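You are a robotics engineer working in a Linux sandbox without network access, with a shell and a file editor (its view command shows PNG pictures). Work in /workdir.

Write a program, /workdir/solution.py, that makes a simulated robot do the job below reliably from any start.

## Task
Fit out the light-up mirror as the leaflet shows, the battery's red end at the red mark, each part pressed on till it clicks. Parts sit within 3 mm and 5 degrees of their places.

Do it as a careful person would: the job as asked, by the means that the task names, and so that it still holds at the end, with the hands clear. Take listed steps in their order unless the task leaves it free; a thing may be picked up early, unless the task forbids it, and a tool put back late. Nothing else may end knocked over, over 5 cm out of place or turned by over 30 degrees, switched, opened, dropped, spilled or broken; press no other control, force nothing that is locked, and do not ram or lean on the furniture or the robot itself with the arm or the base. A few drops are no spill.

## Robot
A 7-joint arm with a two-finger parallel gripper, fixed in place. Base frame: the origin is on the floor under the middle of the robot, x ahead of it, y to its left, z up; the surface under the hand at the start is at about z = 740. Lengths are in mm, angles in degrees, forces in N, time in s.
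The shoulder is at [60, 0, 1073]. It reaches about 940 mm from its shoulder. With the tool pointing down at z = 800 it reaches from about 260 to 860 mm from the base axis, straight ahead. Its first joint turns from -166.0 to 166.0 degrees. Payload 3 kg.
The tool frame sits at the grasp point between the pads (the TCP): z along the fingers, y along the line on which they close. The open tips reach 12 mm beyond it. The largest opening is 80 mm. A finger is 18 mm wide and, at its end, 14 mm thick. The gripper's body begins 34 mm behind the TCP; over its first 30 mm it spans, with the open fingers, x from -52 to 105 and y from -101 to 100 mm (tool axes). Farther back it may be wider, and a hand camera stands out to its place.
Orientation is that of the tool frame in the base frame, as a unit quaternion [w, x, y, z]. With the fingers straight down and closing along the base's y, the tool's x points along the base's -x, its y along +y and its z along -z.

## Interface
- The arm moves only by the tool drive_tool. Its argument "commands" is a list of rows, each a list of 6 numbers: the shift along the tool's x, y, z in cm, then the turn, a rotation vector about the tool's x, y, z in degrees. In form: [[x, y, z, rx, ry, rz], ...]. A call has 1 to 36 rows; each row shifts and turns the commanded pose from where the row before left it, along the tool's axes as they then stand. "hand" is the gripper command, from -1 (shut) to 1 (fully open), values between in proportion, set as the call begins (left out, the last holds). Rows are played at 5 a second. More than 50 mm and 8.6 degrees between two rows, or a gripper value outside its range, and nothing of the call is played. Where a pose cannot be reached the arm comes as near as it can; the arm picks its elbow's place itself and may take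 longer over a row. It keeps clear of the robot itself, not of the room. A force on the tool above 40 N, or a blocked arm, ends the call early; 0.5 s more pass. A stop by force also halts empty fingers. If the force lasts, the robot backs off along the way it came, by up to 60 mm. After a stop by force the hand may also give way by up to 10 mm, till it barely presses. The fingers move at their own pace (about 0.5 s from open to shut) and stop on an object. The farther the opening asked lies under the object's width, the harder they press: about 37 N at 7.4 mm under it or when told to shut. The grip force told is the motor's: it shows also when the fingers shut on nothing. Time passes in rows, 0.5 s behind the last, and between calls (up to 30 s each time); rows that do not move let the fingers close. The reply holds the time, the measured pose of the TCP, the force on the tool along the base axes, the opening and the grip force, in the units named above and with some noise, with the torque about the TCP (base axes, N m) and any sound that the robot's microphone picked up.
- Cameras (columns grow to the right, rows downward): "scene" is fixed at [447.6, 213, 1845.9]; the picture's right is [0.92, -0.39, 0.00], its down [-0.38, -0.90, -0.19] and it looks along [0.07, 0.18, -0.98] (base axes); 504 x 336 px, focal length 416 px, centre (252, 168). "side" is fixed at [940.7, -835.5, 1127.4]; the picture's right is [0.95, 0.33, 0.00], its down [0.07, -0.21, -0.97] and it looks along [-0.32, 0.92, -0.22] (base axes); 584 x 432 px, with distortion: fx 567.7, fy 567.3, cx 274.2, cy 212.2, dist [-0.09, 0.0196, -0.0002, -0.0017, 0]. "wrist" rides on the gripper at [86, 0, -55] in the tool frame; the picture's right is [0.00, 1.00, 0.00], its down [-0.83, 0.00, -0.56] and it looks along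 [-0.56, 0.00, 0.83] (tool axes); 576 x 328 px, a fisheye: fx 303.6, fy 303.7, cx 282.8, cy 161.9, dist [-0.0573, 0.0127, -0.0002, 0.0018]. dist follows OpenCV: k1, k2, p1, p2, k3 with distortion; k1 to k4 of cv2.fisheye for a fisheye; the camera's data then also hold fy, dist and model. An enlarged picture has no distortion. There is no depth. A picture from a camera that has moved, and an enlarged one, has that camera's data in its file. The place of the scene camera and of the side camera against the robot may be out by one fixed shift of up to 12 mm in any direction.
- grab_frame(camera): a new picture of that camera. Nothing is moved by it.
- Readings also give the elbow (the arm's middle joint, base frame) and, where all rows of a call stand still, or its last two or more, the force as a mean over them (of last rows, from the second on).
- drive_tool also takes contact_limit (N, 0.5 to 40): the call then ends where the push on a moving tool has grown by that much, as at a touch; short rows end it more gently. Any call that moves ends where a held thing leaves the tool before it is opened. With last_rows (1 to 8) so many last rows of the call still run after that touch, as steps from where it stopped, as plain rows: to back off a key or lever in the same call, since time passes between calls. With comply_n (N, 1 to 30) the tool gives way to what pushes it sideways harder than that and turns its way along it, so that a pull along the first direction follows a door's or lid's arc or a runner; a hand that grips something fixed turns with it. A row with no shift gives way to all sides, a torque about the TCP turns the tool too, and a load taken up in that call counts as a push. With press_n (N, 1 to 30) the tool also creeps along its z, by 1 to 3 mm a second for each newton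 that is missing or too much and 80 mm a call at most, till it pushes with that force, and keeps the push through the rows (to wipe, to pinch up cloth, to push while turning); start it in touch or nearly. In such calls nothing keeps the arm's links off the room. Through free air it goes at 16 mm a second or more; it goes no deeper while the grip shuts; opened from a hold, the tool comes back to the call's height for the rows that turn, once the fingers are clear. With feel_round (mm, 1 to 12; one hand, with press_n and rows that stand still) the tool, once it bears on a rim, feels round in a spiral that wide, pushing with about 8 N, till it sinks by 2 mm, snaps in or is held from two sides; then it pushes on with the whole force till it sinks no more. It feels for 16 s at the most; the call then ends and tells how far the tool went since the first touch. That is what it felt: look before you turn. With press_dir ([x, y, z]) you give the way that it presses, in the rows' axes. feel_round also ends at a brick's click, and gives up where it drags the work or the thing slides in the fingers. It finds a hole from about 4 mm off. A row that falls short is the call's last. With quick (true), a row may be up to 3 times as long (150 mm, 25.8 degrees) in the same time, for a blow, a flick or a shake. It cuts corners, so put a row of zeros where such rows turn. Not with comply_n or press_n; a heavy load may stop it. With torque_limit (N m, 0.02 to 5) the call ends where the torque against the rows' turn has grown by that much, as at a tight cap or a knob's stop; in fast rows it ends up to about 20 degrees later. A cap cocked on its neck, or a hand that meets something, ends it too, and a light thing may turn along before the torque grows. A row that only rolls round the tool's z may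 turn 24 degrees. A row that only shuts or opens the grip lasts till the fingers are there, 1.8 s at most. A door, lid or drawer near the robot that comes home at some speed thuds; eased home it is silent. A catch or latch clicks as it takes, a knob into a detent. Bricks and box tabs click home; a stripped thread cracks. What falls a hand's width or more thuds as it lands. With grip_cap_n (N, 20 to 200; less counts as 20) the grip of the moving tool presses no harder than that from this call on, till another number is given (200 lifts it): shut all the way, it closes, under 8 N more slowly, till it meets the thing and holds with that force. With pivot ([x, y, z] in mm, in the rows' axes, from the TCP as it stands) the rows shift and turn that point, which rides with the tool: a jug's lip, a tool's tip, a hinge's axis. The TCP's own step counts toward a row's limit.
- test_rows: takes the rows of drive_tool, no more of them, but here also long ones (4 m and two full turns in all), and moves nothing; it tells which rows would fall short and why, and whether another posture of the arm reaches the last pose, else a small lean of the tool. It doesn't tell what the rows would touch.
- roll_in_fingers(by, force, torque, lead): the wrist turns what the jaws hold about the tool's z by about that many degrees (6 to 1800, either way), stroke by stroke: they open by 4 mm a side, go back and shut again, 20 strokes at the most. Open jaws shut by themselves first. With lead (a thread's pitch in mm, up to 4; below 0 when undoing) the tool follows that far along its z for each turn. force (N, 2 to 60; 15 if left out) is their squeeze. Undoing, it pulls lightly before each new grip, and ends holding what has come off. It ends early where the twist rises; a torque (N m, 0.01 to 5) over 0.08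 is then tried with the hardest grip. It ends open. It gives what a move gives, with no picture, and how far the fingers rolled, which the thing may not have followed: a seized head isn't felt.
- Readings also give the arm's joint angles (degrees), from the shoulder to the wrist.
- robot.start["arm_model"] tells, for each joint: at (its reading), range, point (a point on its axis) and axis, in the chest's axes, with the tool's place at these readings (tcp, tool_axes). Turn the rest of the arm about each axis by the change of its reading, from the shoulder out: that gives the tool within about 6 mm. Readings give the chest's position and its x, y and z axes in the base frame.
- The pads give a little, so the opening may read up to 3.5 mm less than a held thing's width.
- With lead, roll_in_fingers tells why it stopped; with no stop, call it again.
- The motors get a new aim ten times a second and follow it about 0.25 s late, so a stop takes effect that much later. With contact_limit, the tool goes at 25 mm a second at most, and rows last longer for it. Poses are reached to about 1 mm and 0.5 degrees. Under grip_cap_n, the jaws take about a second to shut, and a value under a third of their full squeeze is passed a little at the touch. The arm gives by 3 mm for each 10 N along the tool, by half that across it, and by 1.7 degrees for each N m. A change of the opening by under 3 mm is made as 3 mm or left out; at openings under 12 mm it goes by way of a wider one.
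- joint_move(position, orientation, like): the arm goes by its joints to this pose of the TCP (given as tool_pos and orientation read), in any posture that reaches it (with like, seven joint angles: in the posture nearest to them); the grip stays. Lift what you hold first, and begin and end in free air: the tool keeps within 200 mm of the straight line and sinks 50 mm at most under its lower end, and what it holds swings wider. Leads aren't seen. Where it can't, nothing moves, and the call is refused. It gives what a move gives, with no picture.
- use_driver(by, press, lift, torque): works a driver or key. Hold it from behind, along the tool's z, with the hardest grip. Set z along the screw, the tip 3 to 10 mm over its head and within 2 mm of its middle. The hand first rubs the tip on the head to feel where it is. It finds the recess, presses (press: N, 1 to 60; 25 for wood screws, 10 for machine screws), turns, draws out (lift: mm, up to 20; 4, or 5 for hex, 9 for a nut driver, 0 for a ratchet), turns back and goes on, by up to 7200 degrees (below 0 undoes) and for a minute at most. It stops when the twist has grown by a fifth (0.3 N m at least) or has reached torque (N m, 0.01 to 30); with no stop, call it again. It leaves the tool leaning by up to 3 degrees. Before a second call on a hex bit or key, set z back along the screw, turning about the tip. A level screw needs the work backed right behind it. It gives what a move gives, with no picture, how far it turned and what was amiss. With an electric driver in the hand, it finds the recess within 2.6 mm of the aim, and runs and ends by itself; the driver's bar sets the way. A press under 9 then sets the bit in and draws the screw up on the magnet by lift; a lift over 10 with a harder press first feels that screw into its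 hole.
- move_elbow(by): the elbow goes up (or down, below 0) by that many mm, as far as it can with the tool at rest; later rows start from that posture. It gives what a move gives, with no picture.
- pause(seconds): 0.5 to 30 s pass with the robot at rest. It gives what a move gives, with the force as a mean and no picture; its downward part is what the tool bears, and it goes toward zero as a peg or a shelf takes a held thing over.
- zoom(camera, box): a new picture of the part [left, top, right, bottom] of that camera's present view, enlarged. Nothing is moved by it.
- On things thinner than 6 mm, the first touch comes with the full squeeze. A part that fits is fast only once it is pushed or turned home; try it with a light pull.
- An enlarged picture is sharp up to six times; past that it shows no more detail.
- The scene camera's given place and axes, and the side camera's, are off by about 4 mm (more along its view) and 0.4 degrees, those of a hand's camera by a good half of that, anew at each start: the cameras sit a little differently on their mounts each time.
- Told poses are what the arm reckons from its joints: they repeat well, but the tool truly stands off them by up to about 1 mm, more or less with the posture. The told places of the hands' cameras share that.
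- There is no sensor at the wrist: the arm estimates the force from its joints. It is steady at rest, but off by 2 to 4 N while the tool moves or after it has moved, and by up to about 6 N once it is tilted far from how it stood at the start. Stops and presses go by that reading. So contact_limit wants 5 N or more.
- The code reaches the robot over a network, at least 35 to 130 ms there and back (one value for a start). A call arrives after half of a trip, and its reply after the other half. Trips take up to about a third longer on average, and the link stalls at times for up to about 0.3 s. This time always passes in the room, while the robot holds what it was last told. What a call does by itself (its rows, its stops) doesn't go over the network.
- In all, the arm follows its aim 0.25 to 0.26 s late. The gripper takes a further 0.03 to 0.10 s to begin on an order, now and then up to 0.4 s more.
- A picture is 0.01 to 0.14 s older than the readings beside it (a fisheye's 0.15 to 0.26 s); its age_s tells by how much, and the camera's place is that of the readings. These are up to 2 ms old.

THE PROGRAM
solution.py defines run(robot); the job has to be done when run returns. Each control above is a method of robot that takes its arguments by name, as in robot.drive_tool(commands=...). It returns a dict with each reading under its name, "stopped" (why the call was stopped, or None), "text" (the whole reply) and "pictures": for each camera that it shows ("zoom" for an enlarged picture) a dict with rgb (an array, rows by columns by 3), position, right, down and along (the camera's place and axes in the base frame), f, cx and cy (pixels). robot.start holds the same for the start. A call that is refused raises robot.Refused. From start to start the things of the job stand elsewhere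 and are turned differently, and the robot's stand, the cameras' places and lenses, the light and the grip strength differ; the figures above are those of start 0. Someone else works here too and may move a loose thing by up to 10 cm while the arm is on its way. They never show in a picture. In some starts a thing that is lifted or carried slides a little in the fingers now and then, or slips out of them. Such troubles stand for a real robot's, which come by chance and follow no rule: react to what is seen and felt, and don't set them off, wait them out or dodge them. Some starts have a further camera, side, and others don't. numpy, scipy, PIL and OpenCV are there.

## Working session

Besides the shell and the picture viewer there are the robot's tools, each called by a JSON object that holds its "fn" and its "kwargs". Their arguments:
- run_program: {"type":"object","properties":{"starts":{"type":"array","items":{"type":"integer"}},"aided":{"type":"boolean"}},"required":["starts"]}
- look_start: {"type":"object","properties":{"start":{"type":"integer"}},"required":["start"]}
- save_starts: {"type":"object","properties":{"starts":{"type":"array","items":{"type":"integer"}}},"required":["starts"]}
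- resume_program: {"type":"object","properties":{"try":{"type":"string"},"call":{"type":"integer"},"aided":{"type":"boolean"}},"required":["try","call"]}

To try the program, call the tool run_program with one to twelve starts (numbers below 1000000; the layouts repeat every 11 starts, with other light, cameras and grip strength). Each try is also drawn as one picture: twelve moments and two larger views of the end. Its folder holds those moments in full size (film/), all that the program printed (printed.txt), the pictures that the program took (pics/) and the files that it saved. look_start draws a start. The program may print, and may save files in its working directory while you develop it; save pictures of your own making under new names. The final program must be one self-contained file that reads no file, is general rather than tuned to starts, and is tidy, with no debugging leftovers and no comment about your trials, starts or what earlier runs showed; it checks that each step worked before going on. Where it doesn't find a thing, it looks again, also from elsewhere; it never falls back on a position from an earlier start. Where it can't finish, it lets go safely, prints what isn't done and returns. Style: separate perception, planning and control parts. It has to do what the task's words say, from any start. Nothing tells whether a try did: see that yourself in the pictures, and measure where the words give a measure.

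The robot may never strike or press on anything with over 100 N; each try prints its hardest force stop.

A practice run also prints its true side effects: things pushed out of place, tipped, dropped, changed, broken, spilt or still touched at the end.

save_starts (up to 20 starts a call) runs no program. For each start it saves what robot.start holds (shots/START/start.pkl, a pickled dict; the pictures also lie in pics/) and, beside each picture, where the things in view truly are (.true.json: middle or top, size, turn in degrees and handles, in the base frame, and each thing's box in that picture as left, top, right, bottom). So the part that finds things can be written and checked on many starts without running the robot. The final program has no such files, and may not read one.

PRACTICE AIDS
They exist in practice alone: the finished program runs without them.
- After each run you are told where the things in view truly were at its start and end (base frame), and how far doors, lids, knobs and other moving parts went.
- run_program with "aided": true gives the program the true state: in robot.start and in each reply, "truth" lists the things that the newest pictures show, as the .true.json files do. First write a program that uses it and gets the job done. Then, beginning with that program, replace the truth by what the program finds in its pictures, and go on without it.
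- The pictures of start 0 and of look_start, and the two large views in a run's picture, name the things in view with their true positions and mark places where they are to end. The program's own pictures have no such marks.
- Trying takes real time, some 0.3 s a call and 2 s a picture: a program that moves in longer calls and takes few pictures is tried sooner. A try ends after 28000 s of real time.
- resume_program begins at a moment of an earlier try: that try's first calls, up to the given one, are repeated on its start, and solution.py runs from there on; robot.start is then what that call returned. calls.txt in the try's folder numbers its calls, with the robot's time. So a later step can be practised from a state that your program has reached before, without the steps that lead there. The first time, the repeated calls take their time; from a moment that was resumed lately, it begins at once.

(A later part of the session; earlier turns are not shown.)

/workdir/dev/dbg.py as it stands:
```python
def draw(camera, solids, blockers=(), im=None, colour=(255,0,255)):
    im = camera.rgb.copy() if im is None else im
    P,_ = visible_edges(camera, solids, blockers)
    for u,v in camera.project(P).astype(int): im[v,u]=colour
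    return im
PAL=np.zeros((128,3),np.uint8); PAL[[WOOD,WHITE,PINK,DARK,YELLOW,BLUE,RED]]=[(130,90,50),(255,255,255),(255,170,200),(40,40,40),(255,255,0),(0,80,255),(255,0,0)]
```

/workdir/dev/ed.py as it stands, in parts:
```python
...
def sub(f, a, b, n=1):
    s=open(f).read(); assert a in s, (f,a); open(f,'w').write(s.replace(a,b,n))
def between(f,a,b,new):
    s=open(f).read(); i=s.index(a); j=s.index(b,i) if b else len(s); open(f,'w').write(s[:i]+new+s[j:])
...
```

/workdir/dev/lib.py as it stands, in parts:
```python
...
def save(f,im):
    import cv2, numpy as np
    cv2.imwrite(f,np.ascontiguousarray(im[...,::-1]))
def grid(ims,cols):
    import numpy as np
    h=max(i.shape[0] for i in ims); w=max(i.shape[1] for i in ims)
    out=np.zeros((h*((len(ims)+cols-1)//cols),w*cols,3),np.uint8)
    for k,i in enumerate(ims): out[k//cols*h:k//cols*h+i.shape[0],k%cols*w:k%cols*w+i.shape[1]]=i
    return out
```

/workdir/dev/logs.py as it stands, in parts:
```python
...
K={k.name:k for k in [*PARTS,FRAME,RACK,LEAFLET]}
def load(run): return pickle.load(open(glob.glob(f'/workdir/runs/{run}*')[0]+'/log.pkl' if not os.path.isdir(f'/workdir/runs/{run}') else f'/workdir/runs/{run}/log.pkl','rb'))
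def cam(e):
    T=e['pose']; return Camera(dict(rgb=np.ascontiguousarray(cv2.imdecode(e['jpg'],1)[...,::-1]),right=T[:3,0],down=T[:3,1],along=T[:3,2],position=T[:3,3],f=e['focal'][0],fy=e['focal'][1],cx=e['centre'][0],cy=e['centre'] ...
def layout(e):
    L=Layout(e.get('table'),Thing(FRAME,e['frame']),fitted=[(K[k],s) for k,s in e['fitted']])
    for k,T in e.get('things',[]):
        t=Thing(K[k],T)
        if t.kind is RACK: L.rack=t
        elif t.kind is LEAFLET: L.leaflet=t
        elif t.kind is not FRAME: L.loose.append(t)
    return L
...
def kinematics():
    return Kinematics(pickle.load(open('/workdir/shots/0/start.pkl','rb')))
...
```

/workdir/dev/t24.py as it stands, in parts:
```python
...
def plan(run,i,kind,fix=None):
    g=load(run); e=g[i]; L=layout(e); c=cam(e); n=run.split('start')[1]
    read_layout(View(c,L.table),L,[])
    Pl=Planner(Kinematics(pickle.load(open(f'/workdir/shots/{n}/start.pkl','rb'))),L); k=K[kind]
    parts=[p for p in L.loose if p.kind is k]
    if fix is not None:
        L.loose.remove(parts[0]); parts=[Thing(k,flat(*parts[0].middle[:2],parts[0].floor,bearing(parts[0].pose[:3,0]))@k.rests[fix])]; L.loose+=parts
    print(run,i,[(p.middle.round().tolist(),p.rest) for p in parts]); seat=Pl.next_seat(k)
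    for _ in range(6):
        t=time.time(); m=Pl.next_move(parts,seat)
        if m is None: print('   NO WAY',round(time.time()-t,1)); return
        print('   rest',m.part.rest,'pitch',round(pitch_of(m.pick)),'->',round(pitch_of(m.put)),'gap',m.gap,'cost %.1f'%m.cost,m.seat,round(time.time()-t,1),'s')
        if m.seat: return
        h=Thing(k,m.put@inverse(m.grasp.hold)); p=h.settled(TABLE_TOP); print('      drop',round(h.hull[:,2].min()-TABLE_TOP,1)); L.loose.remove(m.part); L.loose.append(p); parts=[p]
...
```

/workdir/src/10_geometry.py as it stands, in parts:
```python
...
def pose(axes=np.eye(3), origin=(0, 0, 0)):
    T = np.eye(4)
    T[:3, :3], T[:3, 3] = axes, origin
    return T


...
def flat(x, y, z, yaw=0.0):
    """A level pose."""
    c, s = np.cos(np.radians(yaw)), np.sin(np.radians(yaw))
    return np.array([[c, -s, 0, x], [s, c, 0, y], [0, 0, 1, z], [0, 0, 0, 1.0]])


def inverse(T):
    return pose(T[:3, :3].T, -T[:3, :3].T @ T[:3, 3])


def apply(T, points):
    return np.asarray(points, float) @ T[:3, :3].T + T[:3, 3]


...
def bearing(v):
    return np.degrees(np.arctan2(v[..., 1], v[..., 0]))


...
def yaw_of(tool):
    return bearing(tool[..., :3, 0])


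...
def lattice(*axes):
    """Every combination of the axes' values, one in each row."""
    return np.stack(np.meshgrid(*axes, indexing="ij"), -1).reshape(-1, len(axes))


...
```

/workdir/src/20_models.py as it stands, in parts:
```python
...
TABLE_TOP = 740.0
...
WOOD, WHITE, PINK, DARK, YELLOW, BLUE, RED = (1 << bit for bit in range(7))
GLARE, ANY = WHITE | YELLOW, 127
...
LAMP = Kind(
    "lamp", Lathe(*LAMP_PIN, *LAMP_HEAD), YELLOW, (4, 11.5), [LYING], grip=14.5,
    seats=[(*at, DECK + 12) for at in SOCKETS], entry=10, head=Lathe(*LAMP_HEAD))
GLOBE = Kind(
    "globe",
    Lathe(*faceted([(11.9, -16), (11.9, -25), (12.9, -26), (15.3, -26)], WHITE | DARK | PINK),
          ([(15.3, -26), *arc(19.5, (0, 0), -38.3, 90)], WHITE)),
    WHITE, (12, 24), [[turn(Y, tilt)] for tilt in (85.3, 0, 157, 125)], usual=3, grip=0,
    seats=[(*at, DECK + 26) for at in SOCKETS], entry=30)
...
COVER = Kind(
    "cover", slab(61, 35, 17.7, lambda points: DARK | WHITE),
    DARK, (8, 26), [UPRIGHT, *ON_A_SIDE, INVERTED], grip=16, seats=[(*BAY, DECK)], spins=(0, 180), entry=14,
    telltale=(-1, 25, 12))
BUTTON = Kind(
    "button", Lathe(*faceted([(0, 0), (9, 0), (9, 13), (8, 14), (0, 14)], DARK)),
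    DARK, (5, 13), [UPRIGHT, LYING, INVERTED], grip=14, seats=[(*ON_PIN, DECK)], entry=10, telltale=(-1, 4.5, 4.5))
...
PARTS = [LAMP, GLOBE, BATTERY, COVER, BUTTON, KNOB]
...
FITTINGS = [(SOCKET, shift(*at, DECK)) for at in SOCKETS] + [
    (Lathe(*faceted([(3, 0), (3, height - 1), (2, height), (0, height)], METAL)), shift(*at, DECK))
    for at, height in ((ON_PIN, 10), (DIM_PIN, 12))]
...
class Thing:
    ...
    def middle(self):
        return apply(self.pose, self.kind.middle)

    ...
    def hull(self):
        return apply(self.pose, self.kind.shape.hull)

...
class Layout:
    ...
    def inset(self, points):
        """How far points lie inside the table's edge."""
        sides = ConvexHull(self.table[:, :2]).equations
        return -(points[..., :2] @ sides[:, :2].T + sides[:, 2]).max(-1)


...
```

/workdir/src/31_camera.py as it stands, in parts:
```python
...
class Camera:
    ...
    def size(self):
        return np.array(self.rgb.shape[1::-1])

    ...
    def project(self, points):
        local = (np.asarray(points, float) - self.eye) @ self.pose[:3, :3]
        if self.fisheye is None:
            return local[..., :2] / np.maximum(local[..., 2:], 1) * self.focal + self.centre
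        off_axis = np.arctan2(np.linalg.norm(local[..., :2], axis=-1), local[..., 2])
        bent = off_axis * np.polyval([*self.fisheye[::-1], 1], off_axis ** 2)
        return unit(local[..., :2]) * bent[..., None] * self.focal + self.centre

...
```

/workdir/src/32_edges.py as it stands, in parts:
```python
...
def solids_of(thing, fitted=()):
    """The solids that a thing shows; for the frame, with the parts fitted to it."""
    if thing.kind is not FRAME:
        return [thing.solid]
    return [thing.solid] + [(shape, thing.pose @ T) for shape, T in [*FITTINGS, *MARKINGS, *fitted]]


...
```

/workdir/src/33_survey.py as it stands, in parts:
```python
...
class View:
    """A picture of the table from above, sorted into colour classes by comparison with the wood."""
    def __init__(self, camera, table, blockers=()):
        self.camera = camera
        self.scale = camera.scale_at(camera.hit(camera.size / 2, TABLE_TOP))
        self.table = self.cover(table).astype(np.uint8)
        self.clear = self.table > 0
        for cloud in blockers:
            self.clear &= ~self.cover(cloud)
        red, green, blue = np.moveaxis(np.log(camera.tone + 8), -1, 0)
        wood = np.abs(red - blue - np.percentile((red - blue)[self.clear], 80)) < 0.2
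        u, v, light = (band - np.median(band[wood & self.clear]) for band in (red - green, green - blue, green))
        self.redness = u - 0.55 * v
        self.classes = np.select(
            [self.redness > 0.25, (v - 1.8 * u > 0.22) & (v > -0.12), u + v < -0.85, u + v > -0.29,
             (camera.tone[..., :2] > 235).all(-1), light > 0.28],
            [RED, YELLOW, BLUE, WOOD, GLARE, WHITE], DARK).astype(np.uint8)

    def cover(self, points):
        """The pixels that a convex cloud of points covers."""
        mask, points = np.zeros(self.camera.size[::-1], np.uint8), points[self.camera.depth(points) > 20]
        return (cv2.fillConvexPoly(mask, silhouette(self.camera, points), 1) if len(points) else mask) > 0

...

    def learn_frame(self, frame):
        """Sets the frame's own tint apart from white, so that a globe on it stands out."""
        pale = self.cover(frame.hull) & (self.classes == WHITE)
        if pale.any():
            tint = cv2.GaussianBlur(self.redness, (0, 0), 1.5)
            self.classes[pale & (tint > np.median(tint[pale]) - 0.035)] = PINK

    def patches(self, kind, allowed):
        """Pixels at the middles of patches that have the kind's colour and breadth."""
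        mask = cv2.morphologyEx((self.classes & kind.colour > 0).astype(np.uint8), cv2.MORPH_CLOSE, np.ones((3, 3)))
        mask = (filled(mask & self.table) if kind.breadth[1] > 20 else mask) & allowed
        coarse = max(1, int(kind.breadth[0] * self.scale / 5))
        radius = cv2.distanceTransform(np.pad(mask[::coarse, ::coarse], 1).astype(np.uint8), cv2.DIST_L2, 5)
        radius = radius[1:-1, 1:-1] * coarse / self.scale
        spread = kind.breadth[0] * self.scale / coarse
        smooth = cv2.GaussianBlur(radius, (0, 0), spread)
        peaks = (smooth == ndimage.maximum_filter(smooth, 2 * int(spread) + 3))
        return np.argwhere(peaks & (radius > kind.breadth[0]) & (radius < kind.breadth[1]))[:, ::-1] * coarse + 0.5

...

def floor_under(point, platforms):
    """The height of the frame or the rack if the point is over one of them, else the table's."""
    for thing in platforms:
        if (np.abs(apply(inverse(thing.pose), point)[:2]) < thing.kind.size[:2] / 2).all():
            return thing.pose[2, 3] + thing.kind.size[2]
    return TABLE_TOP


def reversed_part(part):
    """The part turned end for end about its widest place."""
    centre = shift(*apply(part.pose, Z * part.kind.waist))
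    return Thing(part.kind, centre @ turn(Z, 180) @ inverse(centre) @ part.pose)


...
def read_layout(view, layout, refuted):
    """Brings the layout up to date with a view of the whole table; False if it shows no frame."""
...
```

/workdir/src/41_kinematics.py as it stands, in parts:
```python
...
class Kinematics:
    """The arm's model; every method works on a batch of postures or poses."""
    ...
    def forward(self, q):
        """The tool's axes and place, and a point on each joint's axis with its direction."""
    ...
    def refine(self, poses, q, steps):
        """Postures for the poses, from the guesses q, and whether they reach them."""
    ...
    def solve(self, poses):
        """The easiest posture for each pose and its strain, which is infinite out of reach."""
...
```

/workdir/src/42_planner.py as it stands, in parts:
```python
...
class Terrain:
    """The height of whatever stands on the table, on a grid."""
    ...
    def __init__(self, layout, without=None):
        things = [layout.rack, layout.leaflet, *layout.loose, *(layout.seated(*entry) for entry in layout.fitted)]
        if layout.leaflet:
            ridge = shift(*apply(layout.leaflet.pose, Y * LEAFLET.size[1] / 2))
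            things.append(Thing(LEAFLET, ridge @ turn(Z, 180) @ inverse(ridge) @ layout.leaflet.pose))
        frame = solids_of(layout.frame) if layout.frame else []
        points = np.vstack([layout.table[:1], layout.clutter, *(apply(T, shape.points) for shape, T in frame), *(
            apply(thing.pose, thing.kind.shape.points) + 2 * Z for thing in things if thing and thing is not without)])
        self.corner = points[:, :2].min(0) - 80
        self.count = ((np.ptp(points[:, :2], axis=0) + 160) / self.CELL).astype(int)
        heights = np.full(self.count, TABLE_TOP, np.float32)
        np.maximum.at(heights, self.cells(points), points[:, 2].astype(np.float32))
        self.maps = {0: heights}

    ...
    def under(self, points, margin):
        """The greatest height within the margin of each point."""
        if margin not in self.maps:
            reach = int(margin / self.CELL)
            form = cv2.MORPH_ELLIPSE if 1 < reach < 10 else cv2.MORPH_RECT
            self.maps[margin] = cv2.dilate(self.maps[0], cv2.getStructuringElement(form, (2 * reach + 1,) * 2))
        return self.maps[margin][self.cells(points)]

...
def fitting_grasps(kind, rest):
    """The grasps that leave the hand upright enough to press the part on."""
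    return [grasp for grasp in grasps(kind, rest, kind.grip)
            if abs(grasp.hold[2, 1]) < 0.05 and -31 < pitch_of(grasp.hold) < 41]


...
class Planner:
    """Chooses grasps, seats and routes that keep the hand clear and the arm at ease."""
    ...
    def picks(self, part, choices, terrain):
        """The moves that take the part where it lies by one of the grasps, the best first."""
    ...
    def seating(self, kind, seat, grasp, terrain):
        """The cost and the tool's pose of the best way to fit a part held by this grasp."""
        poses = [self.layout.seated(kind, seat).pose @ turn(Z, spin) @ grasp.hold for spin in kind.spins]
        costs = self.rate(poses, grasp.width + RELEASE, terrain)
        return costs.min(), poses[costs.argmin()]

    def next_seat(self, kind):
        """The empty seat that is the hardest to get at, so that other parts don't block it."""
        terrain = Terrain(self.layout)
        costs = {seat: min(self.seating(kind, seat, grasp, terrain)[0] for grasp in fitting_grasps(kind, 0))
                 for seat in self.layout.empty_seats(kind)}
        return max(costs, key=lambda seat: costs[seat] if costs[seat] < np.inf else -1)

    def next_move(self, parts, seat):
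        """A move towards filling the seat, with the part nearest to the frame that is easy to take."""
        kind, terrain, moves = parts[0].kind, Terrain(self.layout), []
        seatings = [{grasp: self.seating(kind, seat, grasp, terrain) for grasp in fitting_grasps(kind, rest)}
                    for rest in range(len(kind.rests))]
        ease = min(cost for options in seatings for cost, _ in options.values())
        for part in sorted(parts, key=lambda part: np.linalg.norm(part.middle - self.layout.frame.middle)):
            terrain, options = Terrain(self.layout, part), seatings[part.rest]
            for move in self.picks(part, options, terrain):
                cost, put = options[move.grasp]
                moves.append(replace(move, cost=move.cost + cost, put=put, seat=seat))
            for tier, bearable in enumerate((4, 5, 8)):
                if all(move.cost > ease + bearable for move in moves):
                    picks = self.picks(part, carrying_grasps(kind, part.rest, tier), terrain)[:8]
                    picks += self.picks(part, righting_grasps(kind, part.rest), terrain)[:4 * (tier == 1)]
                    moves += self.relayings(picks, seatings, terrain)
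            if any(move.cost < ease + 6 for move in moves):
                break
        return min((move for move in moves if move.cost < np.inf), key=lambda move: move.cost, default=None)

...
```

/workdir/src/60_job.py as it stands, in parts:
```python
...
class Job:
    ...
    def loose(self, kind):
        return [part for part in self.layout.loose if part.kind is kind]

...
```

View /workdir/m1.png

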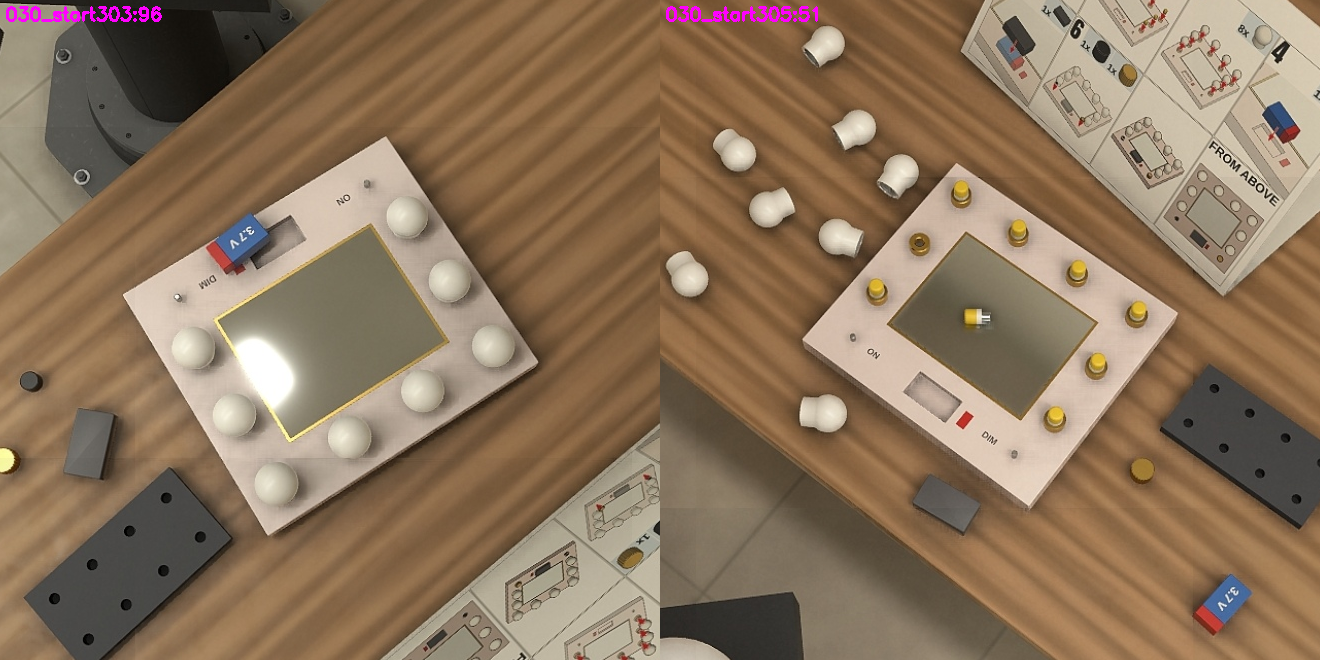

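```bash
cd /workdir/runs; for f in 02[0-9]*/printed.txt 030*/printed.txt 01[5-9]*/printed.txt; do awk -v f=$f '/INJECT drop/{inj=NR} /pick/{p=$0} /slipped out/{ if (NR-inj>2 || inj==0) {print f": "p; print "     "$0; want=1} } want&&/examine/{print "     "$0; want=0}' $f; done | cut -c1-170; cat 02[0-9]*/printed.txt 030*/printed.txt | grep -E '^(lamp|globe|battery|cover|button|knob):' | sort | uniq -c | sort -rn | head -30
```

```text
     19 globe: the frame is not where it was
     17 lamp: the part slipped out
     17 globe: the part slipped out
     14 button: the part is not where it was seen
     14 button: no way to take it was found
     14 battery: no way to take it was found
     13 globe: the hand met something on its way down
     11 lamp: the frame is not where it was
     11 globe: the part is not where it was seen
     10 globe: the arm did not get there
      9 lamp: no way to take it was found
      8 lamp: the hand met something on its way down
      8 lamp: none is to be seen
      8 cover: no way to take it was found
      8 battery: it does not press home
      7 knob: no way to take it was found
      6 lamp: the fingers did not close on the part
      6 battery: the part slipped out
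      6 battery: none is to be seen
      5 lamp: the arm did not get there
      5 globe: the fingers did not close on the part
      5 cover: the part slipped out
      4 lamp: the part is not where it was seen
      4 globe: the part has shifted in the fingers
      4 globe: it did not go into its seat
      3 lamp: the part has shifted in the fingers
      3 knob: the part slipped out
      3 knob: the arm did not get there
      3 globe: none is to be seen
      3 globe: a move ended early: stopped in row 8: the held thing left the tool; the commanded pose is now the measured one
```

```bash
cd /workdir/runs; for s in 028_start*; do echo "== $s: $(grep -cE ' pick ' $s/printed.txt) picks"; grep -E '^(lamp|globe|battery|cover|button|knob):|POKE|NOROUTE|RUB' $s/printed.txt | cut -c1-90 | uniq -c; done; cat ../dev/lib.py; cat ../dev/ed.py
```

```text
== 028_start200: 33 picks
      1   RUB
      1 globe: the part is not where it was seen
      1 cover: a move ended early: stopped in row 9: the held thing left the tool; the commanded p
== 028_start201: 36 picks
      1 globe: a move ended early: stopped in row 19: the held thing left the tool; the commanded 
== 028_start202: 37 picks
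      1 lamp: the fingers did not close on the part
      1 cover: the part has shifted in the fingers
== 028_start203: 33 picks
== 028_start204: 35 picks
      1 lamp: the frame is not where it was
== 028_start205: 33 picks
      1   RUB
== 028_start206: 35 picks
      1   NOROUTE 66 [96.0, 64.0, -23.0, 67.0, -27.0, 27.0, -104.0] [231.0, 821.0, 837.0] [255.0, 
      1 globe: the arm did not get there
== 028_start207: 31 picks
      2 globe: the part is not where it was seen
      1   NOROUTE 69 [25.0, 48.0, -6.0, 96.0, 23.0, 31.0, 79.0] [708.0, 231.0, 761.0] [700.0, 250.
      1 globe: the arm did not get there
      1 globe: the part is not where it was seen
      2 globe: no way to take it was found
      1 globe: the part is not where it was seen
      1 globe: none is to be seen
      1 globe: the part is not where it was seen
      1 globe: none is to be seen
      1 globe: the part is not where it was seen
      1 globe: none is to be seen
== 028_start208: 34 picks
      1   NOROUTE 80 [32.0, 10.0, 24.0, 151.0, -11.0, 21.0, -203.0] [283.0, 366.0, 835.0] [365.0, 
      1 knob: the arm did not get there
== 028_start209: 35 picks
      1   RUB
== 028_start210: 34 picks
import pickle,sys,glob,json,time,os
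def src(*names):
    for f in sorted(glob.glob('/workdir/src/*.py')):
        if not names or os.path.basename(f)[:2] in names: exec(compile(open(f).read(),f,'exec'),sys._getframe(1).f_globals)
def save(f,im):
    import cv2, numpy as np
    cv2.imwrite(f,np.ascontiguousarray(im[...,::-1]))
def grid(ims,cols):
    import numpy as np
    h=max(i.shape[0] for i in ims); w=max(i.shape[1] for i in ims)
    out=np.zeros((h*((len(ims)+cols-1)//cols),w*cols,3),np.uint8)
    for k,i in enumerate(ims): out[k//cols*h:k//cols*h+i.shape[0],k%cols*w:k%cols*w+i.shape[1]]=i
    return out
import os; os.chdir('/workdir/src')
def sub(f, a, b, n=1):
    s=open(f).read(); assert a in s, (f,a); open(f,'w').write(s.replace(a,b,n))
def between(f,a,b,new):
    s=open(f).read(); i=s.index(a); j=s.index(b,i) if b else len(s); open(f,'w').write(s[:i]+new+s[j:])
G,M,C,E,S,U,KI,P,A,J='10_geometry.py 20_models.py 31_camera.py 32_edges.py 33_survey.py 34_closeups.py 41_kinematics.py 42_planner.py 51_arm.py 60_job.py'.split()
```

```bash
cd /workdir/runs; grep -n -B6 -A10 'joint_move' 016_start0/solution.py | cut -c1-160 | head -70; grep -h -i 'joint\|force on the tool\|blocked' 01[3-6]*/printed.txt | cut -c1-220 | head
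```

```text
94-        l = s.last
95-        extra = [t for t in l['text'].split('\n') if t.split(':')[0] not in ('time_s','tool_pos','orientation','wrist_force','moment','finger_gap','grip_forc
96-        print(tag, 't', l['time_s'], l['tool_pos'], 'F', l['wrist_force'], 'gap', l['finger_gap'], l['grip_force'], (l['stopped'] or '')[:30], [e for e in ex
97-    def jump(s, T):
98-        q, ok = s.kin.solve(T); x,y,z,w = Rotation.from_matrix(T[:3,:3]).as_quat()
99-        if not ok: print('no ik')
100:        s.last = s.r.joint_move(position=T[:3,3].tolist(), orientation=[w,x,y,z], like=np.degrees(q).tolist())
101-        s.cmd = T
102-        if s.last['stopped']: s.say('JUMP STOPPED'); raise SystemExit
103-    def rows(s, Ts, step=40, turn=8):
104-        cur = s.cmd; out = []
105-        for T in Ts:
106-            rv = Rotation.from_matrix(cur[:3,:3].T @ T[:3,:3]).as_rotvec(); d = T[:3,3]-cur[:3,3]
107-            n = max(1, int(np.ceil(max(np.linalg.norm(d)/step, np.degrees(np.linalg.norm(rv))/turn))))
108-            for i in range(n):
109-                R = cur[:3,:3] @ Rotation.from_rotvec(rv*i/n).as_matrix()
110-                out.append([*(R.T @ d/n/10), *np.degrees(rv/n)])
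in t 157.7 [543.0, 244.5, 823.3] F [-1.9, 1.4, -0.3] gap 37.4 37.1 q [18, 24, 4, 128, 57, 35, -128] stopped in row 6: the force on the tool changed by []
touch t 159.4 [542.9, 244.4, 823.2] F [-1.6, 2.2, -2.4] gap 37.4 37.1 q [18, 24, 4, 128, 57, 35, -128] stopped in row 5: the force on the tool changed by []
touch t 160.5 [538.6, 241.4, 795.4] F [-2.2, 1.2, 1.0] gap 37.4 36.9 q [17, 28, 5, 127, 60, 33, -132] stopped in row 18: the force on the tool changed b []
press t 167.9 [538.4, 240.9, 792.9] F [-4.4, -1.9, 0.9] gap 37.4 37.1 q [17, 28, 6, 127, 60, 33, -132] stopped in row 28: the force on the tool changed b ['heard: snap']
cover touch t 244.8 [418.5, 290.7, 786.7] F [-0.3, 2.0, 0.9] gap 34.6 37.3 q [37, 21, 2, 143, -2, 16, -94] stopped in row 21: the force on the tool changed b ['stops so far: 1, the hardest at 40 N']
cover press t 250.5 [419.2, 290.5, 786.2] F [-0.7, 1.8, 0.0] gap 34.6 36.7 q [37, 21, 2, 144, -2, 16, -94] stopped in row 26: the force on the tool changed b ['stops so far: 1, the hardest at 40 N']
button touch t 278.4 [345.3, 365.3, 785.3] F [-0.8, 1.3, 0.9] gap 16.6 37.3 q [51, 21, 1, 143, -1, 16, 32] stopped in row 21: the force on the tool changed b ['stops so far: 2, the hardest at 40 N']
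knob touch t 311.2 [492.7, 215.0, 785.4] F [-2.1, 1.7, 1.0] gap 22.7 36.5 q [25, 23, 1, 139, -1, 18, 7] stopped in row 20: the force on the tool changed b ['stops so far: 2, the hardest at 40 N']
knob press t 317.5 [493.0, 214.5, 783.2] F [-1.5, 0.7, 1.1] gap 22.4 37.2 q [25, 23, 1, 139, -1, 17, 7] stopped in row 28: the force on the tool changed b ['stops so far: 2, the hardest at 40 N']
```

```bash
cd /workdir/dev; cat > t42.py <<'E'
from logs import *
Kn=kinematics()
for d in sorted(glob.glob('/workdir/runs/028*')+glob.glob('/workdir/runs/030*')+glob.glob('/workdir/runs/022*')):
    run=d.split('/')[-1]; g=load(run); last=None
    for i,e in enumerate(g):
        if 'q_arm' in e and abs(e['q_arm'][2])>np.radians(75) and (last is None or np.abs(e['q_arm']-last).max()>0.5):
            q=last=e['q_arm']; R,p,_,_=Kn.forward(q[None]); T=pose(R[0],p[0]); 
            for z in np.linspace(T[2,3],max(T[2,3],1050),10): T[2,3]=z; q,ok=Kn.refine(T[None],np.atleast_2d(q),6)
            q=q[0]; qe,st=Kn.solve([T]); R,p,pts,_=Kn.forward(np.linspace(q,qe[0],30))
            print(run,i,np.degrees(last).round().astype(int).tolist(),'->',np.degrees(qe[0]).round().astype(int).tolist(),ok[0],st.round(1),'dev %.0f sink %.0f tilt %.0f'%(np.linalg.norm(p-T[:3,3],axis=1).max(),(T[2,3]-p[:,2]).max(),np.degrees(np.arccos(R[:,:,2]@T[:3,2]).max())))
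E
python t42.py 2>/dev/null | head -50
```

```text
022_start10 78 [-56, 6, 82, 163, -22, 17, -208] -> [86, -51, -49, 151, -38, 72, -192] True [1.4] dev 209 sink 193 tilt nan
022_start16 17 [-149, 42, 122, 148, -39, 63, 75] -> [-32, -25, 2, 147, 1, 57, 44] True [0.1] dev 196 sink 185 tilt nan
022_start16 18 [-81, -10, 137, 145, 15, 29, 83] -> [43, -14, 10, 137, 3, 57, 91] True [0.] dev 112 sink 110 tilt nan
022_start16 20 [-118, -21, 140, 140, 0, 31, -61] -> [23, -10, -1, 132, -15, 66, -55] True [0.] dev 83 sink 82 tilt nan
022_start16 21 [-102, -42, 128, 129, -36, 31, -53] -> [33, 1, -3, 127, -57, 67, -59] True [0.2] dev 20 sink 0 tilt nan
022_start16 22 [-144, -60, 164, 62, 42, 92, -145] -> [23, 47, 4, 52, 28, 107, -130] True [0.1] dev 548 sink 0 tilt nan
022_start16 24 [-84, -59, 105, 134, 53, 81, -40] -> [19, -8, 0, 129, 0, 90, 1] True [0.] dev 105 sink 0 tilt nan
022_start16 25 [-158, -61, 123, 97, 85, 102, 28] -> [-25, 21, 2, 98, 45, 87, 54] True [0.2] dev 288 sink 0 tilt nan
022_start16 26 [-124, -70, 142, 51, 59, 103, -148] -> [36, 58, 5, 34, 26, 115, -127] True [0.2] dev 681 sink 0 tilt nan
022_start16 28 [-96, -63, 104, 135, 64, 70, -57] -> [4, -10, 0, 131, -4, 74, -12] True [0.] dev 122 sink 0 tilt nan
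022_start16 29 [-162, -68, 123, 85, 90, 104, 34] -> [-22, 29, 1, 86, 45, 89, 57] True [0.2] dev 402 sink 0 tilt nan
022_start16 30 [-130, -72, 142, 48, 57, 106, -152] -> [26, 60, 20, 31, 12, 118, -129] False [inf] dev 672 sink 1 tilt 53
022_start16 32 [-143, -60, 114, 116, 87, 104, 20] -> [-24, 7, 2, 118, 45, 83, 50] True [0.2] dev 174 sink -0 tilt nan
022_start16 33 [-102, -44, 126, 115, 42, 87, -189] -> [24, 8, 3, 110, 12, 99, -162] True [0.] dev 101 sink 0 tilt nan
022_start16 35 [-117, -67, 110, 110, 73, 65, -9] -> [2, 11, 0, 108, 0, 62, 31] True [0.] dev 262 sink 0 tilt nan
022_start16 38 [-144, -70, 134, 62, 48, 66, -184] -> [7, 48, 7, 50, -5, 83, -164] True [0.] dev 643 sink 0 tilt nan
022_start16 39 [-149, -62, 124, 93, 72, 107, 15] -> [-13, 24, 1, 93, 35, 100, 43] True [0.1] dev 292 sink 0 tilt nan
022_start16 40 [-119, -46, 142, 97, 35, 90, -179] -> [24, 22, 6, 91, 12, 105, -158] True [0.] dev 219 sink 0 tilt nan
022_start16 42 [-133, -55, 126, 102, 56, 54, -163] -> [-1, 17, 1, 99, 0, 64, -132] True [0.] dev 262 sink 0 tilt nan
022_start16 43 [-164, -73, 130, 60, 77, 112, 30] -> [-12, 46, 1, 57, 38, 110, 52] False [0.1] dev 571 sink 0 tilt nan
022_start16 44 [-125, -60, 140, 72, 42, 102, -176] -> [25, 40, 7, 63, 12, 114, -155] True [0.] dev 429 sink 0 tilt nan
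022_start16 46 [-59, -84, 110, 99, 27, 56, -89] -> [68, 24, -3, 97, -51, 83, -59] True [0.2] dev 378 sink 0 tilt 30
022_start9 80 [61, 29, -142, 149, 21, 55, 29] -> [-79, -25, -1, 148, -1, 57, 46] True [0.1] dev 178 sink 170 tilt nan
028_start201 83 [155, 18, -91, 164, 47, 24, 98] -> [0, -53, 47, 154, 37, 73, 99] True [1.3] dev 253 sink 226 tilt nan
028_start206 67 [135, 24, -156, 150, 12, 53, 35] -> [-22, -24, 2, 147, 1, 57, 44] True [0.] dev 171 sink 165 tilt nan
030_start300 107 [144, 3, -90, 163, 11, 18, 119] -> [3, -44, 44, 151, 32, 67, 100] True [1.2] dev 249 sink 226 tilt nan
030_start300 108 [107, 34, -129, 148, 31, 59, 21] -> [-22, -24, 2, 147, 1, 57, 44] True [0.] dev 185 sink 176 tilt nan
030_start300 112 [154, 18, -91, 163, 48, 24, 97] -> [0, -53, 46, 154, 37, 72, 99] True [1.3] dev 253 sink 226 tilt nan
030_start302 72 [146, -14, -115, 145, -25, 31, -149] -> [40, -15, -6, 138, -2, 57, -165] True [0.] dev 26 sink 0 tilt nan
030_start302 75 [85, 36, -127, 148, 33, 60, 19] -> [-42, -24, 2, 147, 1, 58, 44] True [0.] dev 188 sink 179 tilt nan
030_start304 86 [52, 32, -133, 148, 27, 58, 24] -> [-79, -25, -1, 147, -1, 57, 45] True [0.] dev 182 sink 173 tilt nan
030_start304 96 [159, -53, -157, 76, -22, 56, -69] -> [-5, 38, 0, 66, 0, 76, -79] True [0.] dev 485 sink 0 tilt nan
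030_start304 97 [60, 28, -141, 149, 21, 55, 28] -> [-79, -25, -1, 147, 0, 57, 45] True [0.] dev 176 sink 169 tilt nan
030_start304 98 [163, -55, -154, 73, -25, 58, -47] -> [1, 40, 0, 63, 0, 77, -59] False [0.] dev 526 sink 0 tilt nan
030_start305 13 [163, -30, -139, 130, -37, 32, -74] -> [27, -2, 0, 124, 0, 58, -100] True [0.] dev 36 sink 36 tilt nan
030_start306 94 [-109, 12, 93, 165, -37, 20, -205] -> [-56, -52, 45, 154, 36, 72, 98] True [1.2] dev 205 sink 179 tilt nan
```

```bash
cd /workdir/dev; cp -r ../src /workdir/dev/src_030; python - <<'E'
from ed import *
between(P,'        kind, terrain, moves = parts[0].kind, Terrain(self.layout), []','            for move in self.picks(part, options, terrain):','''        kind, moves = parts[0].kind, []
        for part in sorted(parts, key=lambda part: np.linalg.norm(part.middle - self.layout.frame.middle)):
            terrain = Terrain(self.layout, part)
            seatings = [{grasp: self.seating(kind, seat, grasp, terrain) for grasp in fitting_grasps(kind, rest)}
                        for rest in range(len(kind.rests))]
            ease, options = min(cost for options in seatings for cost, _ in options.values()), seatings[part.rest]
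''')
sub(P,'frame = solids_of(layout.frame) if layout.frame else []','frame = [layout.frame.solid, *((shape, layout.frame.pose @ T) for shape, T in FITTINGS)] if layout.frame else []')
between(S,'def floor_under(','def reversed_part','''def floor_under(point, platforms):
    """The height of the frame, its glass or the rack if the point is over one of them, else the table's."""
    return max((T[2, 3] + shape.hull[:, 2].max() for thing in platforms for shape, T in solids_of(thing)
                if isinstance(shape, Block) and (np.abs(apply(inverse(T), point)) < shape.hull.max(0))[:2].all()),
               default=TABLE_TOP)


''')
E
cat > t43.py <<'E'
# Monte Carlo: can a dropped part be planned for?
from logs import *
import time
rng=np.random.default_rng(int(sys.argv[3]) if len(sys.argv)>3 else 0)
kind=K[sys.argv[1]]; N=int(sys.argv[2])
runs=['028_start%d'%s for s in range(200,211)]
base={r:next(e for e in load(r) if e['tag']=='survey') for r in runs}
res=[]
def trial(run):
    e=base[run]; L=layout(e); i=PARTS.index(kind)
    L.fitted=[(k,s) for k in PARTS[:i] for s in k.seats]; L.loose=[p for p in L.loose if PARTS.index(p.kind)>i]
    n=int(run[-3:])%11
    Pl=Planner(Kinematics(pickle.load(open(f'/workdir/shots/{n}/start.pkl','rb'))),L)
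    for _ in range(rng.integers(len(kind.seats))): L.fitted.append((kind,kind.seats[rng.choice([j for j,s in enumerate(kind.seats) if (kind,s) not in L.fitted])]))
    T0=Terrain(L)
    while True:
        at=apply(L.frame.pose,[*rng.uniform(-1,1,2)*[200,185],0]); rest=0 if kind in (LAMP,GLOBE) else rng.choice([0,0,1])
        fl=floor_under(at,[t for t in (L.frame,L.rack) if t]); p=Thing(kind,flat(*at[:2],fl,rng.uniform(0,360))@kind.rests[rest])
        pts=apply(p.pose,kind.shape.points)
        if (pts[:,2]-T0.under(pts,0)).min()>-2.1 and L.inset(at)>10: break
    L.loose.append(p); seat=Pl.next_seat(kind); m=Pl.next_move([p],seat)
    return apply(inverse(L.frame.pose),p.middle),round(bearing(p.pose[:3,2] if kind.round and not p.stands_round else p.pose[:3,0])-yaw_of(L.frame.pose))%360,rest,m,L,p
out=[]
for t in range(N):
    run=runs[t%11]; t0=time.time(); at,yaw,rest,m,L,p=trial(run)
    out.append(m is not None)
    if m is None: print(run,at.round(),yaw,'rest',rest,'r %.0f'%np.linalg.norm(p.middle[:2]-[60,0]),'fitted',len(L.fitted),'%.1fs'%(time.time()-t0),flush=True)
print(kind.name,sum(out),'of',N)
E
(python t43.py lamp 88 > o1.txt 2>&1 &  python t43.py globe 88 > o2.txt 2>&1; wait); cat o1.txt o2.txt
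```

```text
028_start206 [ -6. 144.   8.] 21 rest 0 r 716 fitted 4 0.9s
028_start202 [  17. -143.    8.] 192 rest 0 r 366 fitted 3 0.7s
028_start206 [ -98. -158.    8.] 51 rest 0 r 443 fitted 5 0.6s
028_start206 [ 137. -155.    8.] 0 rest 0 r 418 fitted 4 0.6s
lamp 84 of 88
028_start206 [ 137. -160.   18.] 169 rest 0 r 412 fitted 14 1.1s
globe 87 of 88
```

```bash
cd /workdir/dev; ( (python t43.py battery 55; python t43.py button 55) > o1.txt 2>&1 &  (python t43.py cover 55; python t43.py knob 55) > o2.txt 2>&1; wait); cat o1.txt o2.txt; python - <<'E'
from logs import *
e=next(e for e in load('028_start206') if e['tag']=='survey'); L=layout(e)
for t in (L.rack,L.leaflet,*L.loose[-4:]): print(t.kind.name,apply(inverse(L.frame.pose),t.middle).round())
print([(p.kind.name,apply(inverse(L.frame.pose),p.middle)[:2].round().tolist()) for p in L.loose if p.kind is not LAMP])
E
```

```text
battery 55 of 55
button 55 of 55
cover 55 of 55
028_start205 [-90.  75.  34.] 232 rest 0 r 712 fitted 19 1.4s
knob 54 of 55
rack [290.  66.   8.]
leaflet [-24. 303. 129.]
lamp [ 211. -135.    8.]
lamp [258. -67.   8.]
lamp [ 311. -179.    8.]
button [319. 207.   7.]
[('globe', [-78.0, -182.0]), ('globe', [-276.0, -37.0]), ('globe', [-292.0, -152.0]), ('globe', [-351.0, -6.0]), ('globe', [-191.0, 83.0]), ('globe', [-363.0, 162.0]), ('globe', [-265.0, 98.0]), ('cover', [79.0, -179.0]), ('knob', [215.0, -28.0]), ('globe', [-194.0, -17.0]), ('battery', [357.0, -93.0]), ('button', [319.0, 207.0])]
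```

```bash
cd /workdir/dev; python - <<'E'
from ed import *
sub(S,'''        self.redness = u - 0.55 * v
''','''        self.redness, self.light = u - 0.55 * v, light
''')
between(S,'    def learn_frame(','    def patches(','''    def learn_frame(self, frame):
        """Gives the frame's own tint and its dim glass a class of their own, so that parts on them stand out."""
        area = self.cover(frame.hull)
        pale = area & (self.classes == WHITE)
        if pale.any():
            tint = cv2.GaussianBlur(self.redness, (0, 0), 1.5)
            self.classes[pale & (tint > np.median(tint[pale]) - 0.035)] = PINK
        backdrop = cv2.morphologyEx(self.light, cv2.MORPH_CLOSE, np.ones((int(50 * self.scale),) * 2))
        self.classes[area & (self.classes == DARK) & (self.light > backdrop - 0.3)] = PINK

''')
E
cat > t44.py <<'E'
from logs import *
COL={WOOD:(150,100,50),WHITE:(255,255,255),PINK:(255,150,200),DARK:(30,30,30),YELLOW:(255,255,0),BLUE:(0,0,255),RED:(255,0,0),GLARE:(200,255,200)}
ims=[]
for a in sys.argv[1:]:
    run,i=a.split(':'); e=load(run)[int(i)]; c=cam(e); L=layout(e); V=View(c,L.table); read_layout(V,L,[])
    print(a,[(p.kind.name,p.rest,apply(inverse(L.frame.pose),p.middle).round().tolist()) for p in L.loose if len(L.loose)<6 or p.floor>745])
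    im=np.zeros_like(c.rgb)
    for k,v in COL.items(): im[V.classes==k]=v
    for p in L.loose: draw(c,[p.solid],im=im,colour=(0,255,0))
    u,v=c.project(L.frame.middle).astype(int); r=260
    im=np.pad(im,((r,r),(r,r),(0,0)))[v:v+2*r,u:u+2*r].copy(); cv2.putText(im,a,(5,20),0,.6,(255,0,255),2); ims.append(im)
save('/workdir/m1.png',grid(ims,min(3,len(ims))))
E
python t44.py 030_start301:101 030_start304:93 030_start307:105 030_start303:96 030_start305:51 030_start301:98
```

```text
030_start301:101 [('knob', 0, [430.0, -149.0, 8.0]), ('button', 0, [21.0, 9.0, 34.0])]
030_start304:93 [('knob', 0, [170.0, 401.0, 8.0]), ('button', 0, [-60.0, -43.0, 34.0])]
030_start307:105 [('knob', 0, [78.0, -171.0, 8.0]), ('button', 1, [-108.0, 413.0, 9.0])]
030_start303:96 [('cover', 0, [245.0, -31.0, 9.0]), ('knob', 0, [320.0, -59.0, 8.0]), ('button', 0, [264.0, -113.0, 7.0]), ('battery', 0, [30.0, -113.0, 37.0])]
030_start305:51 [('lamp', 0, [-12.0, -8.0, 35.0])]
030_start301:98 [('knob', 0, [430.0, -149.0, 8.0]), ('button', 0, [21.0, 9.0, 34.0])]
```

View /workdir/m1.png

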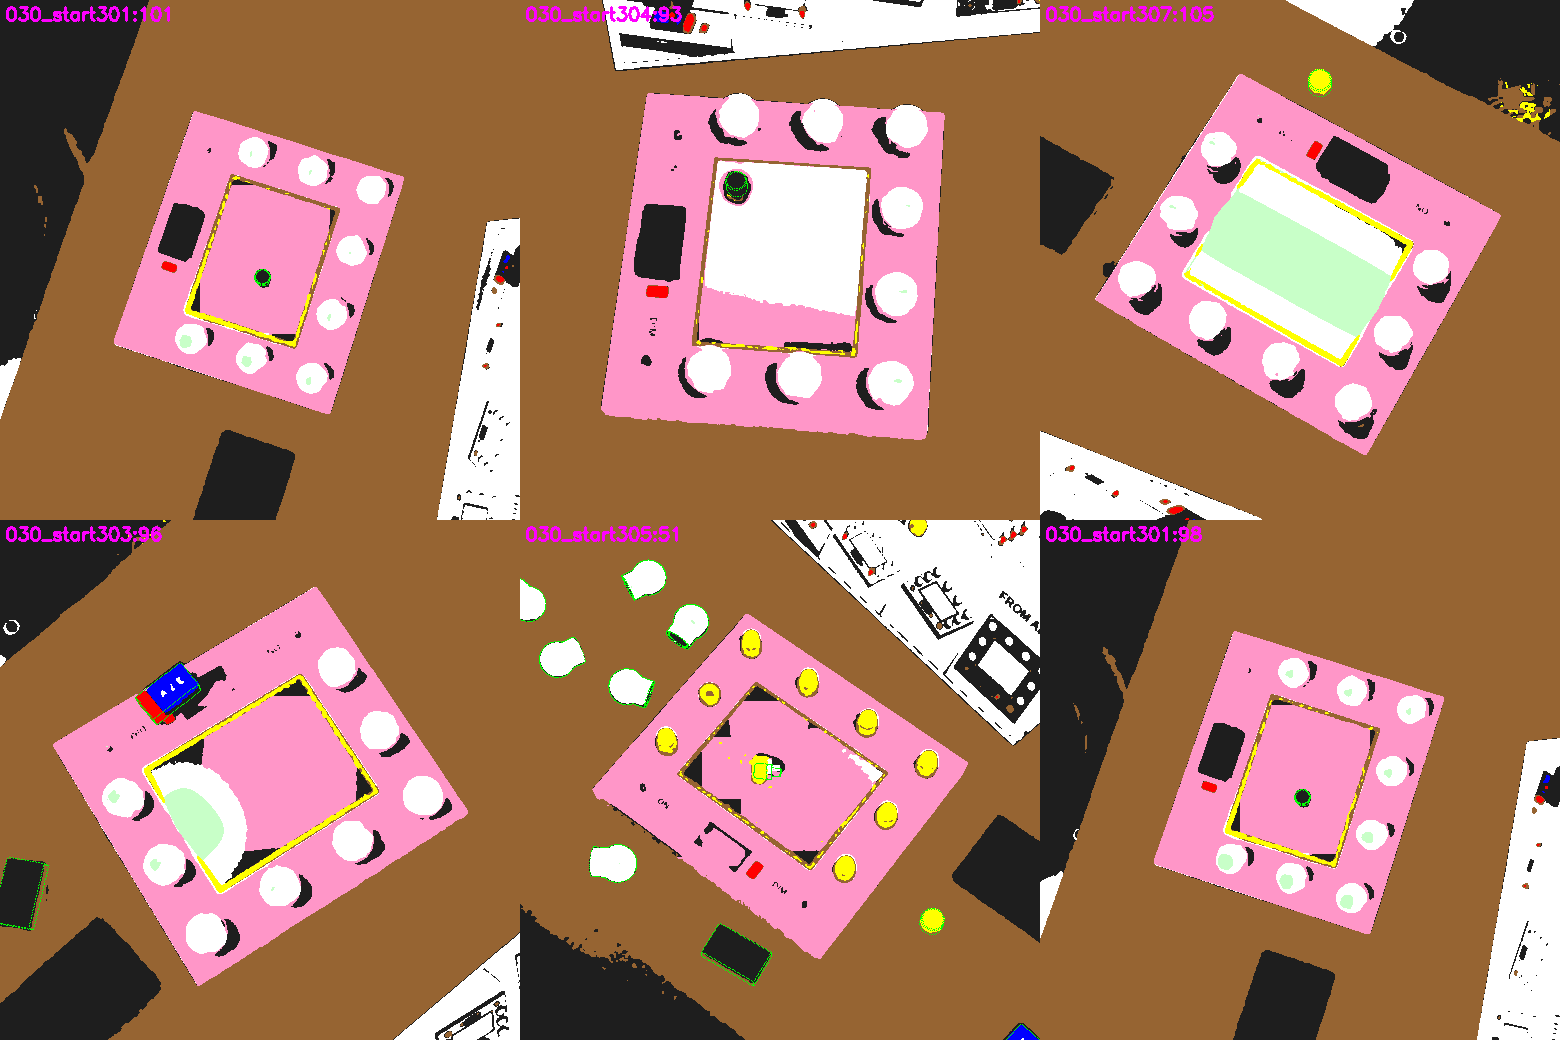

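```bash
cd /workdir/dev; cat > t45.py <<'E'
from logs import *
for d in sorted(glob.glob('/workdir/runs/028*')+glob.glob('/workdir/runs/030*')+glob.glob('/workdir/runs/022*')):
    run=d.split('/')[-1]; e=next(e for e in load(run) if e['tag']=='survey'); c=cam(e); L=layout(e); V=View(c,L.table)
    r,g,b=np.moveaxis(np.log(c.tone+8),-1,0); w=r-b; F=L.frame
    def st(pts): 
        x=V.at(pts,w); return x,V.at(pts,V.light)
    glass=apply(F.pose,lattice(np.arange(-78,79,4),np.arange(-56,63,4),[27])); deck=apply(F.pose,lattice(np.arange(-140,141,4),[-126,-75,126],[26]))
    dw,dl=map(np.median,st(deck)); gw,gl=st(glass); dark=V.at(glass)==DARK
    s='%s deck %.2f %.2f | glass dark %.2f'%(run,dw,dl,dark.mean())
    s+=' w %5.2f..%5.2f l %5.2f'%(*np.percentile(gw[dark]-dw,[2,98]),gl[dark].min()-dl) if dark.mean()>.02 else ' '*24
    for p in L.loose:
        if p.kind in (COVER,BUTTON):
            pw,pl=st(p.middle+lattice([-4,0,4],[-4,0,4],[p.kind.size[2]/2])); s+=' | %s w %5.2f l %5.2f'%(p.kind.name,np.median(pw)-dw,np.median(pl)-dl)
    print(s)
E
python t45.py
```

```text
022_start10 deck 0.19 0.66 | glass dark 1.00 w  0.08.. 0.12 l -0.67 | cover w -0.10 l -0.63 | button w -0.02 l -1.21
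022_start13 deck 0.14 0.61 | glass dark 1.00 w  0.06.. 0.11 l -0.71 | cover w -0.11 l -0.67 | button w -0.10 l -0.68
022_start16 deck 0.17 0.62 | glass dark 0.89 w  0.05.. 0.11 l -0.66 | cover w -0.11 l -0.72 | button w -0.03 l -1.03
022_start22 deck 0.20 0.65 | glass dark 1.00 w  0.09.. 0.14 l -0.66 | cover w -0.10 l -0.67 | button w -0.07 l -1.17
022_start6 deck 0.18 0.69 | glass dark 0.78 w  0.04.. 0.10 l -0.60 | cover w -0.10 l -0.56 | button w -0.10 l -0.69
022_start7 deck 0.36 0.59 | glass dark 0.55 w  0.06.. 0.13 l -0.60 | cover w -0.10 l -0.43 | button w -0.02 l -1.12
022_start8 deck 0.19 0.62 | glass dark 0.55 w  0.03.. 0.08 l -0.51 | cover w -0.10 l -0.75 | button w -0.09 l -0.86
022_start9 deck 0.17 0.65 | glass dark 0.57 w  0.05.. 0.13 l -0.75 | cover w -0.10 l -0.60 | button w -0.09 l -0.92
028_start200 deck 0.14 0.62 | glass dark 1.00 w  0.06.. 0.11 l -0.62 | cover w -0.11 l -0.67 | button w -0.10 l -0.69
028_start201 deck 0.19 0.65 | glass dark 1.00 w  0.08.. 0.12 l -0.72 | cover w -0.10 l -0.64 | button w -0.11 l -0.71
028_start202 deck 0.10 0.72 | glass dark 0.72 w  0.05.. 0.10 l -0.60 | cover w -0.10 l -0.53 | button w -0.08 l -1.06
028_start203 deck 0.15 0.59 | glass dark 1.00 w  0.06.. 0.12 l -0.66 | cover w -0.11 l -0.71 | button w -0.07 l -0.99
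028_start204 deck 0.14 0.67 | glass dark 0.42 w  0.03.. 0.09 l -0.58 | cover w -0.10 l -0.53 | button w -0.09 l -0.72
028_start205 deck 0.21 0.58 | glass dark 0.64 w  0.05.. 0.12 l -0.72 | cover w -0.11 l -0.48 | button w -0.05 l -1.17
028_start206 deck 0.23 0.60 | glass dark 1.00 w  0.06.. 0.13 l -0.77 | cover w -0.11 l -0.67 | button w -0.09 l -1.24
028_start207 deck 0.18 0.71 | glass dark 1.00 w  0.08.. 0.11 l -0.57 | cover w -0.10 l -0.49 | button w -0.05 l -0.65
028_start208 deck 0.21 0.62 | glass dark 1.00 w  0.09.. 0.12 l -0.56 | cover w -0.08 l -0.52 | button w -0.06 l -1.19
028_start209 deck 0.19 0.63 | glass dark 0.99 w  0.06.. 0.12 l -0.73 | cover w -0.11 l -0.66 | button w -0.06 l -1.20
028_start210 deck 0.18 0.60 | glass dark 0.98 w  0.06.. 0.12 l -0.67 | cover w -0.10 l -0.70 | button w -0.07 l -0.99
030_start300 deck 0.16 0.64 | glass dark 1.00 w  0.08.. 0.11 l -0.65 | cover w -0.09 l -0.61 | button w -0.11 l -0.67
030_start301 deck 0.17 0.70 | glass dark 1.00 w  0.07.. 0.10 l -0.58 | cover w -0.11 l -0.48 | button w -0.05 l -1.08
030_start302 deck 0.19 0.60 | glass dark 0.25 w  0.04.. 0.11 l -0.64 | cover w -0.11 l -0.68 | button w -0.07 l -1.07
030_start303 deck 0.17 0.68 | glass dark 0.74 w  0.03.. 0.09 l -0.56 | cover w -0.10 l -0.55 | button w -0.11 l -0.79
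030_start304 deck 0.20 0.59 | glass dark 0.20 w  0.05.. 0.09 l -0.57 | cover w -0.11 l -0.50 | button w -0.06 l -1.19
030_start305 deck 0.20 0.59 | glass dark 0.99 w  0.05.. 0.15 l -0.82 | cover w -0.11 l -0.70 | button w -0.05 l -1.24
030_start306 deck 0.13 0.72 | glass dark 0.44 w  0.04.. 0.09 l -0.58 | cover w -0.11 l -0.55 | button w -0.07 l -0.97
030_start307 deck 0.11 0.68 | glass dark 0.00                         | cover w -0.08 l -0.55 | button w -0.07 l -0.97
```

```bash
cd /workdir/dev; python - <<'E'
from ed import *
sub(S,'''        self.redness, self.light = u - 0.55 * v, light
''','''        self.redness, self.warmth = u - 0.55 * v, u + v
''')
between(S,'    def learn_frame(','    def patches(','''    def learn_frame(self, frame):
        """Sets the tints of the frame and its glass apart from white and dark, so that parts on them stand out."""
        area = self.cover(frame.hull)
        pale, dark = area & (self.classes == WHITE), area & (self.classes == DARK)
        if pale.any():
            redness, warmth = (cv2.GaussianBlur(tint, (0, 0), 1.5) for tint in (self.redness, self.warmth))
            self.classes[pale & (redness > np.median(redness[pale]) - 0.035)] = PINK
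            self.classes[dark & (warmth > np.median(warmth[pale]) + 0.015)] = PINK

''')
E
python t44.py 030_start301:101 030_start304:93 030_start307:105 030_start303:96 030_start305:51 030_start301:98
```

```text
030_start301:101 [('knob', 0, [430.0, -149.0, 8.0]), ('button', 0, [21.0, 9.0, 34.0])]
030_start304:93 [('knob', 0, [170.0, 401.0, 8.0]), ('button', 1, [-59.0, -44.0, 36.0])]
030_start307:105 [('knob', 0, [78.0, -171.0, 8.0]), ('button', 1, [-108.0, 413.0, 9.0])]
030_start303:96 [('cover', 0, [245.0, -31.0, 9.0]), ('knob', 0, [320.0, -59.0, 8.0]), ('button', 0, [264.0, -113.0, 7.0]), ('battery', 0, [30.0, -113.0, 37.0])]
030_start305:51 [('lamp', 0, [-12.0, -8.0, 35.0])]
030_start301:98 [('knob', 0, [430.0, -149.0, 8.0]), ('button', 0, [21.0, 9.0, 34.0])]
```

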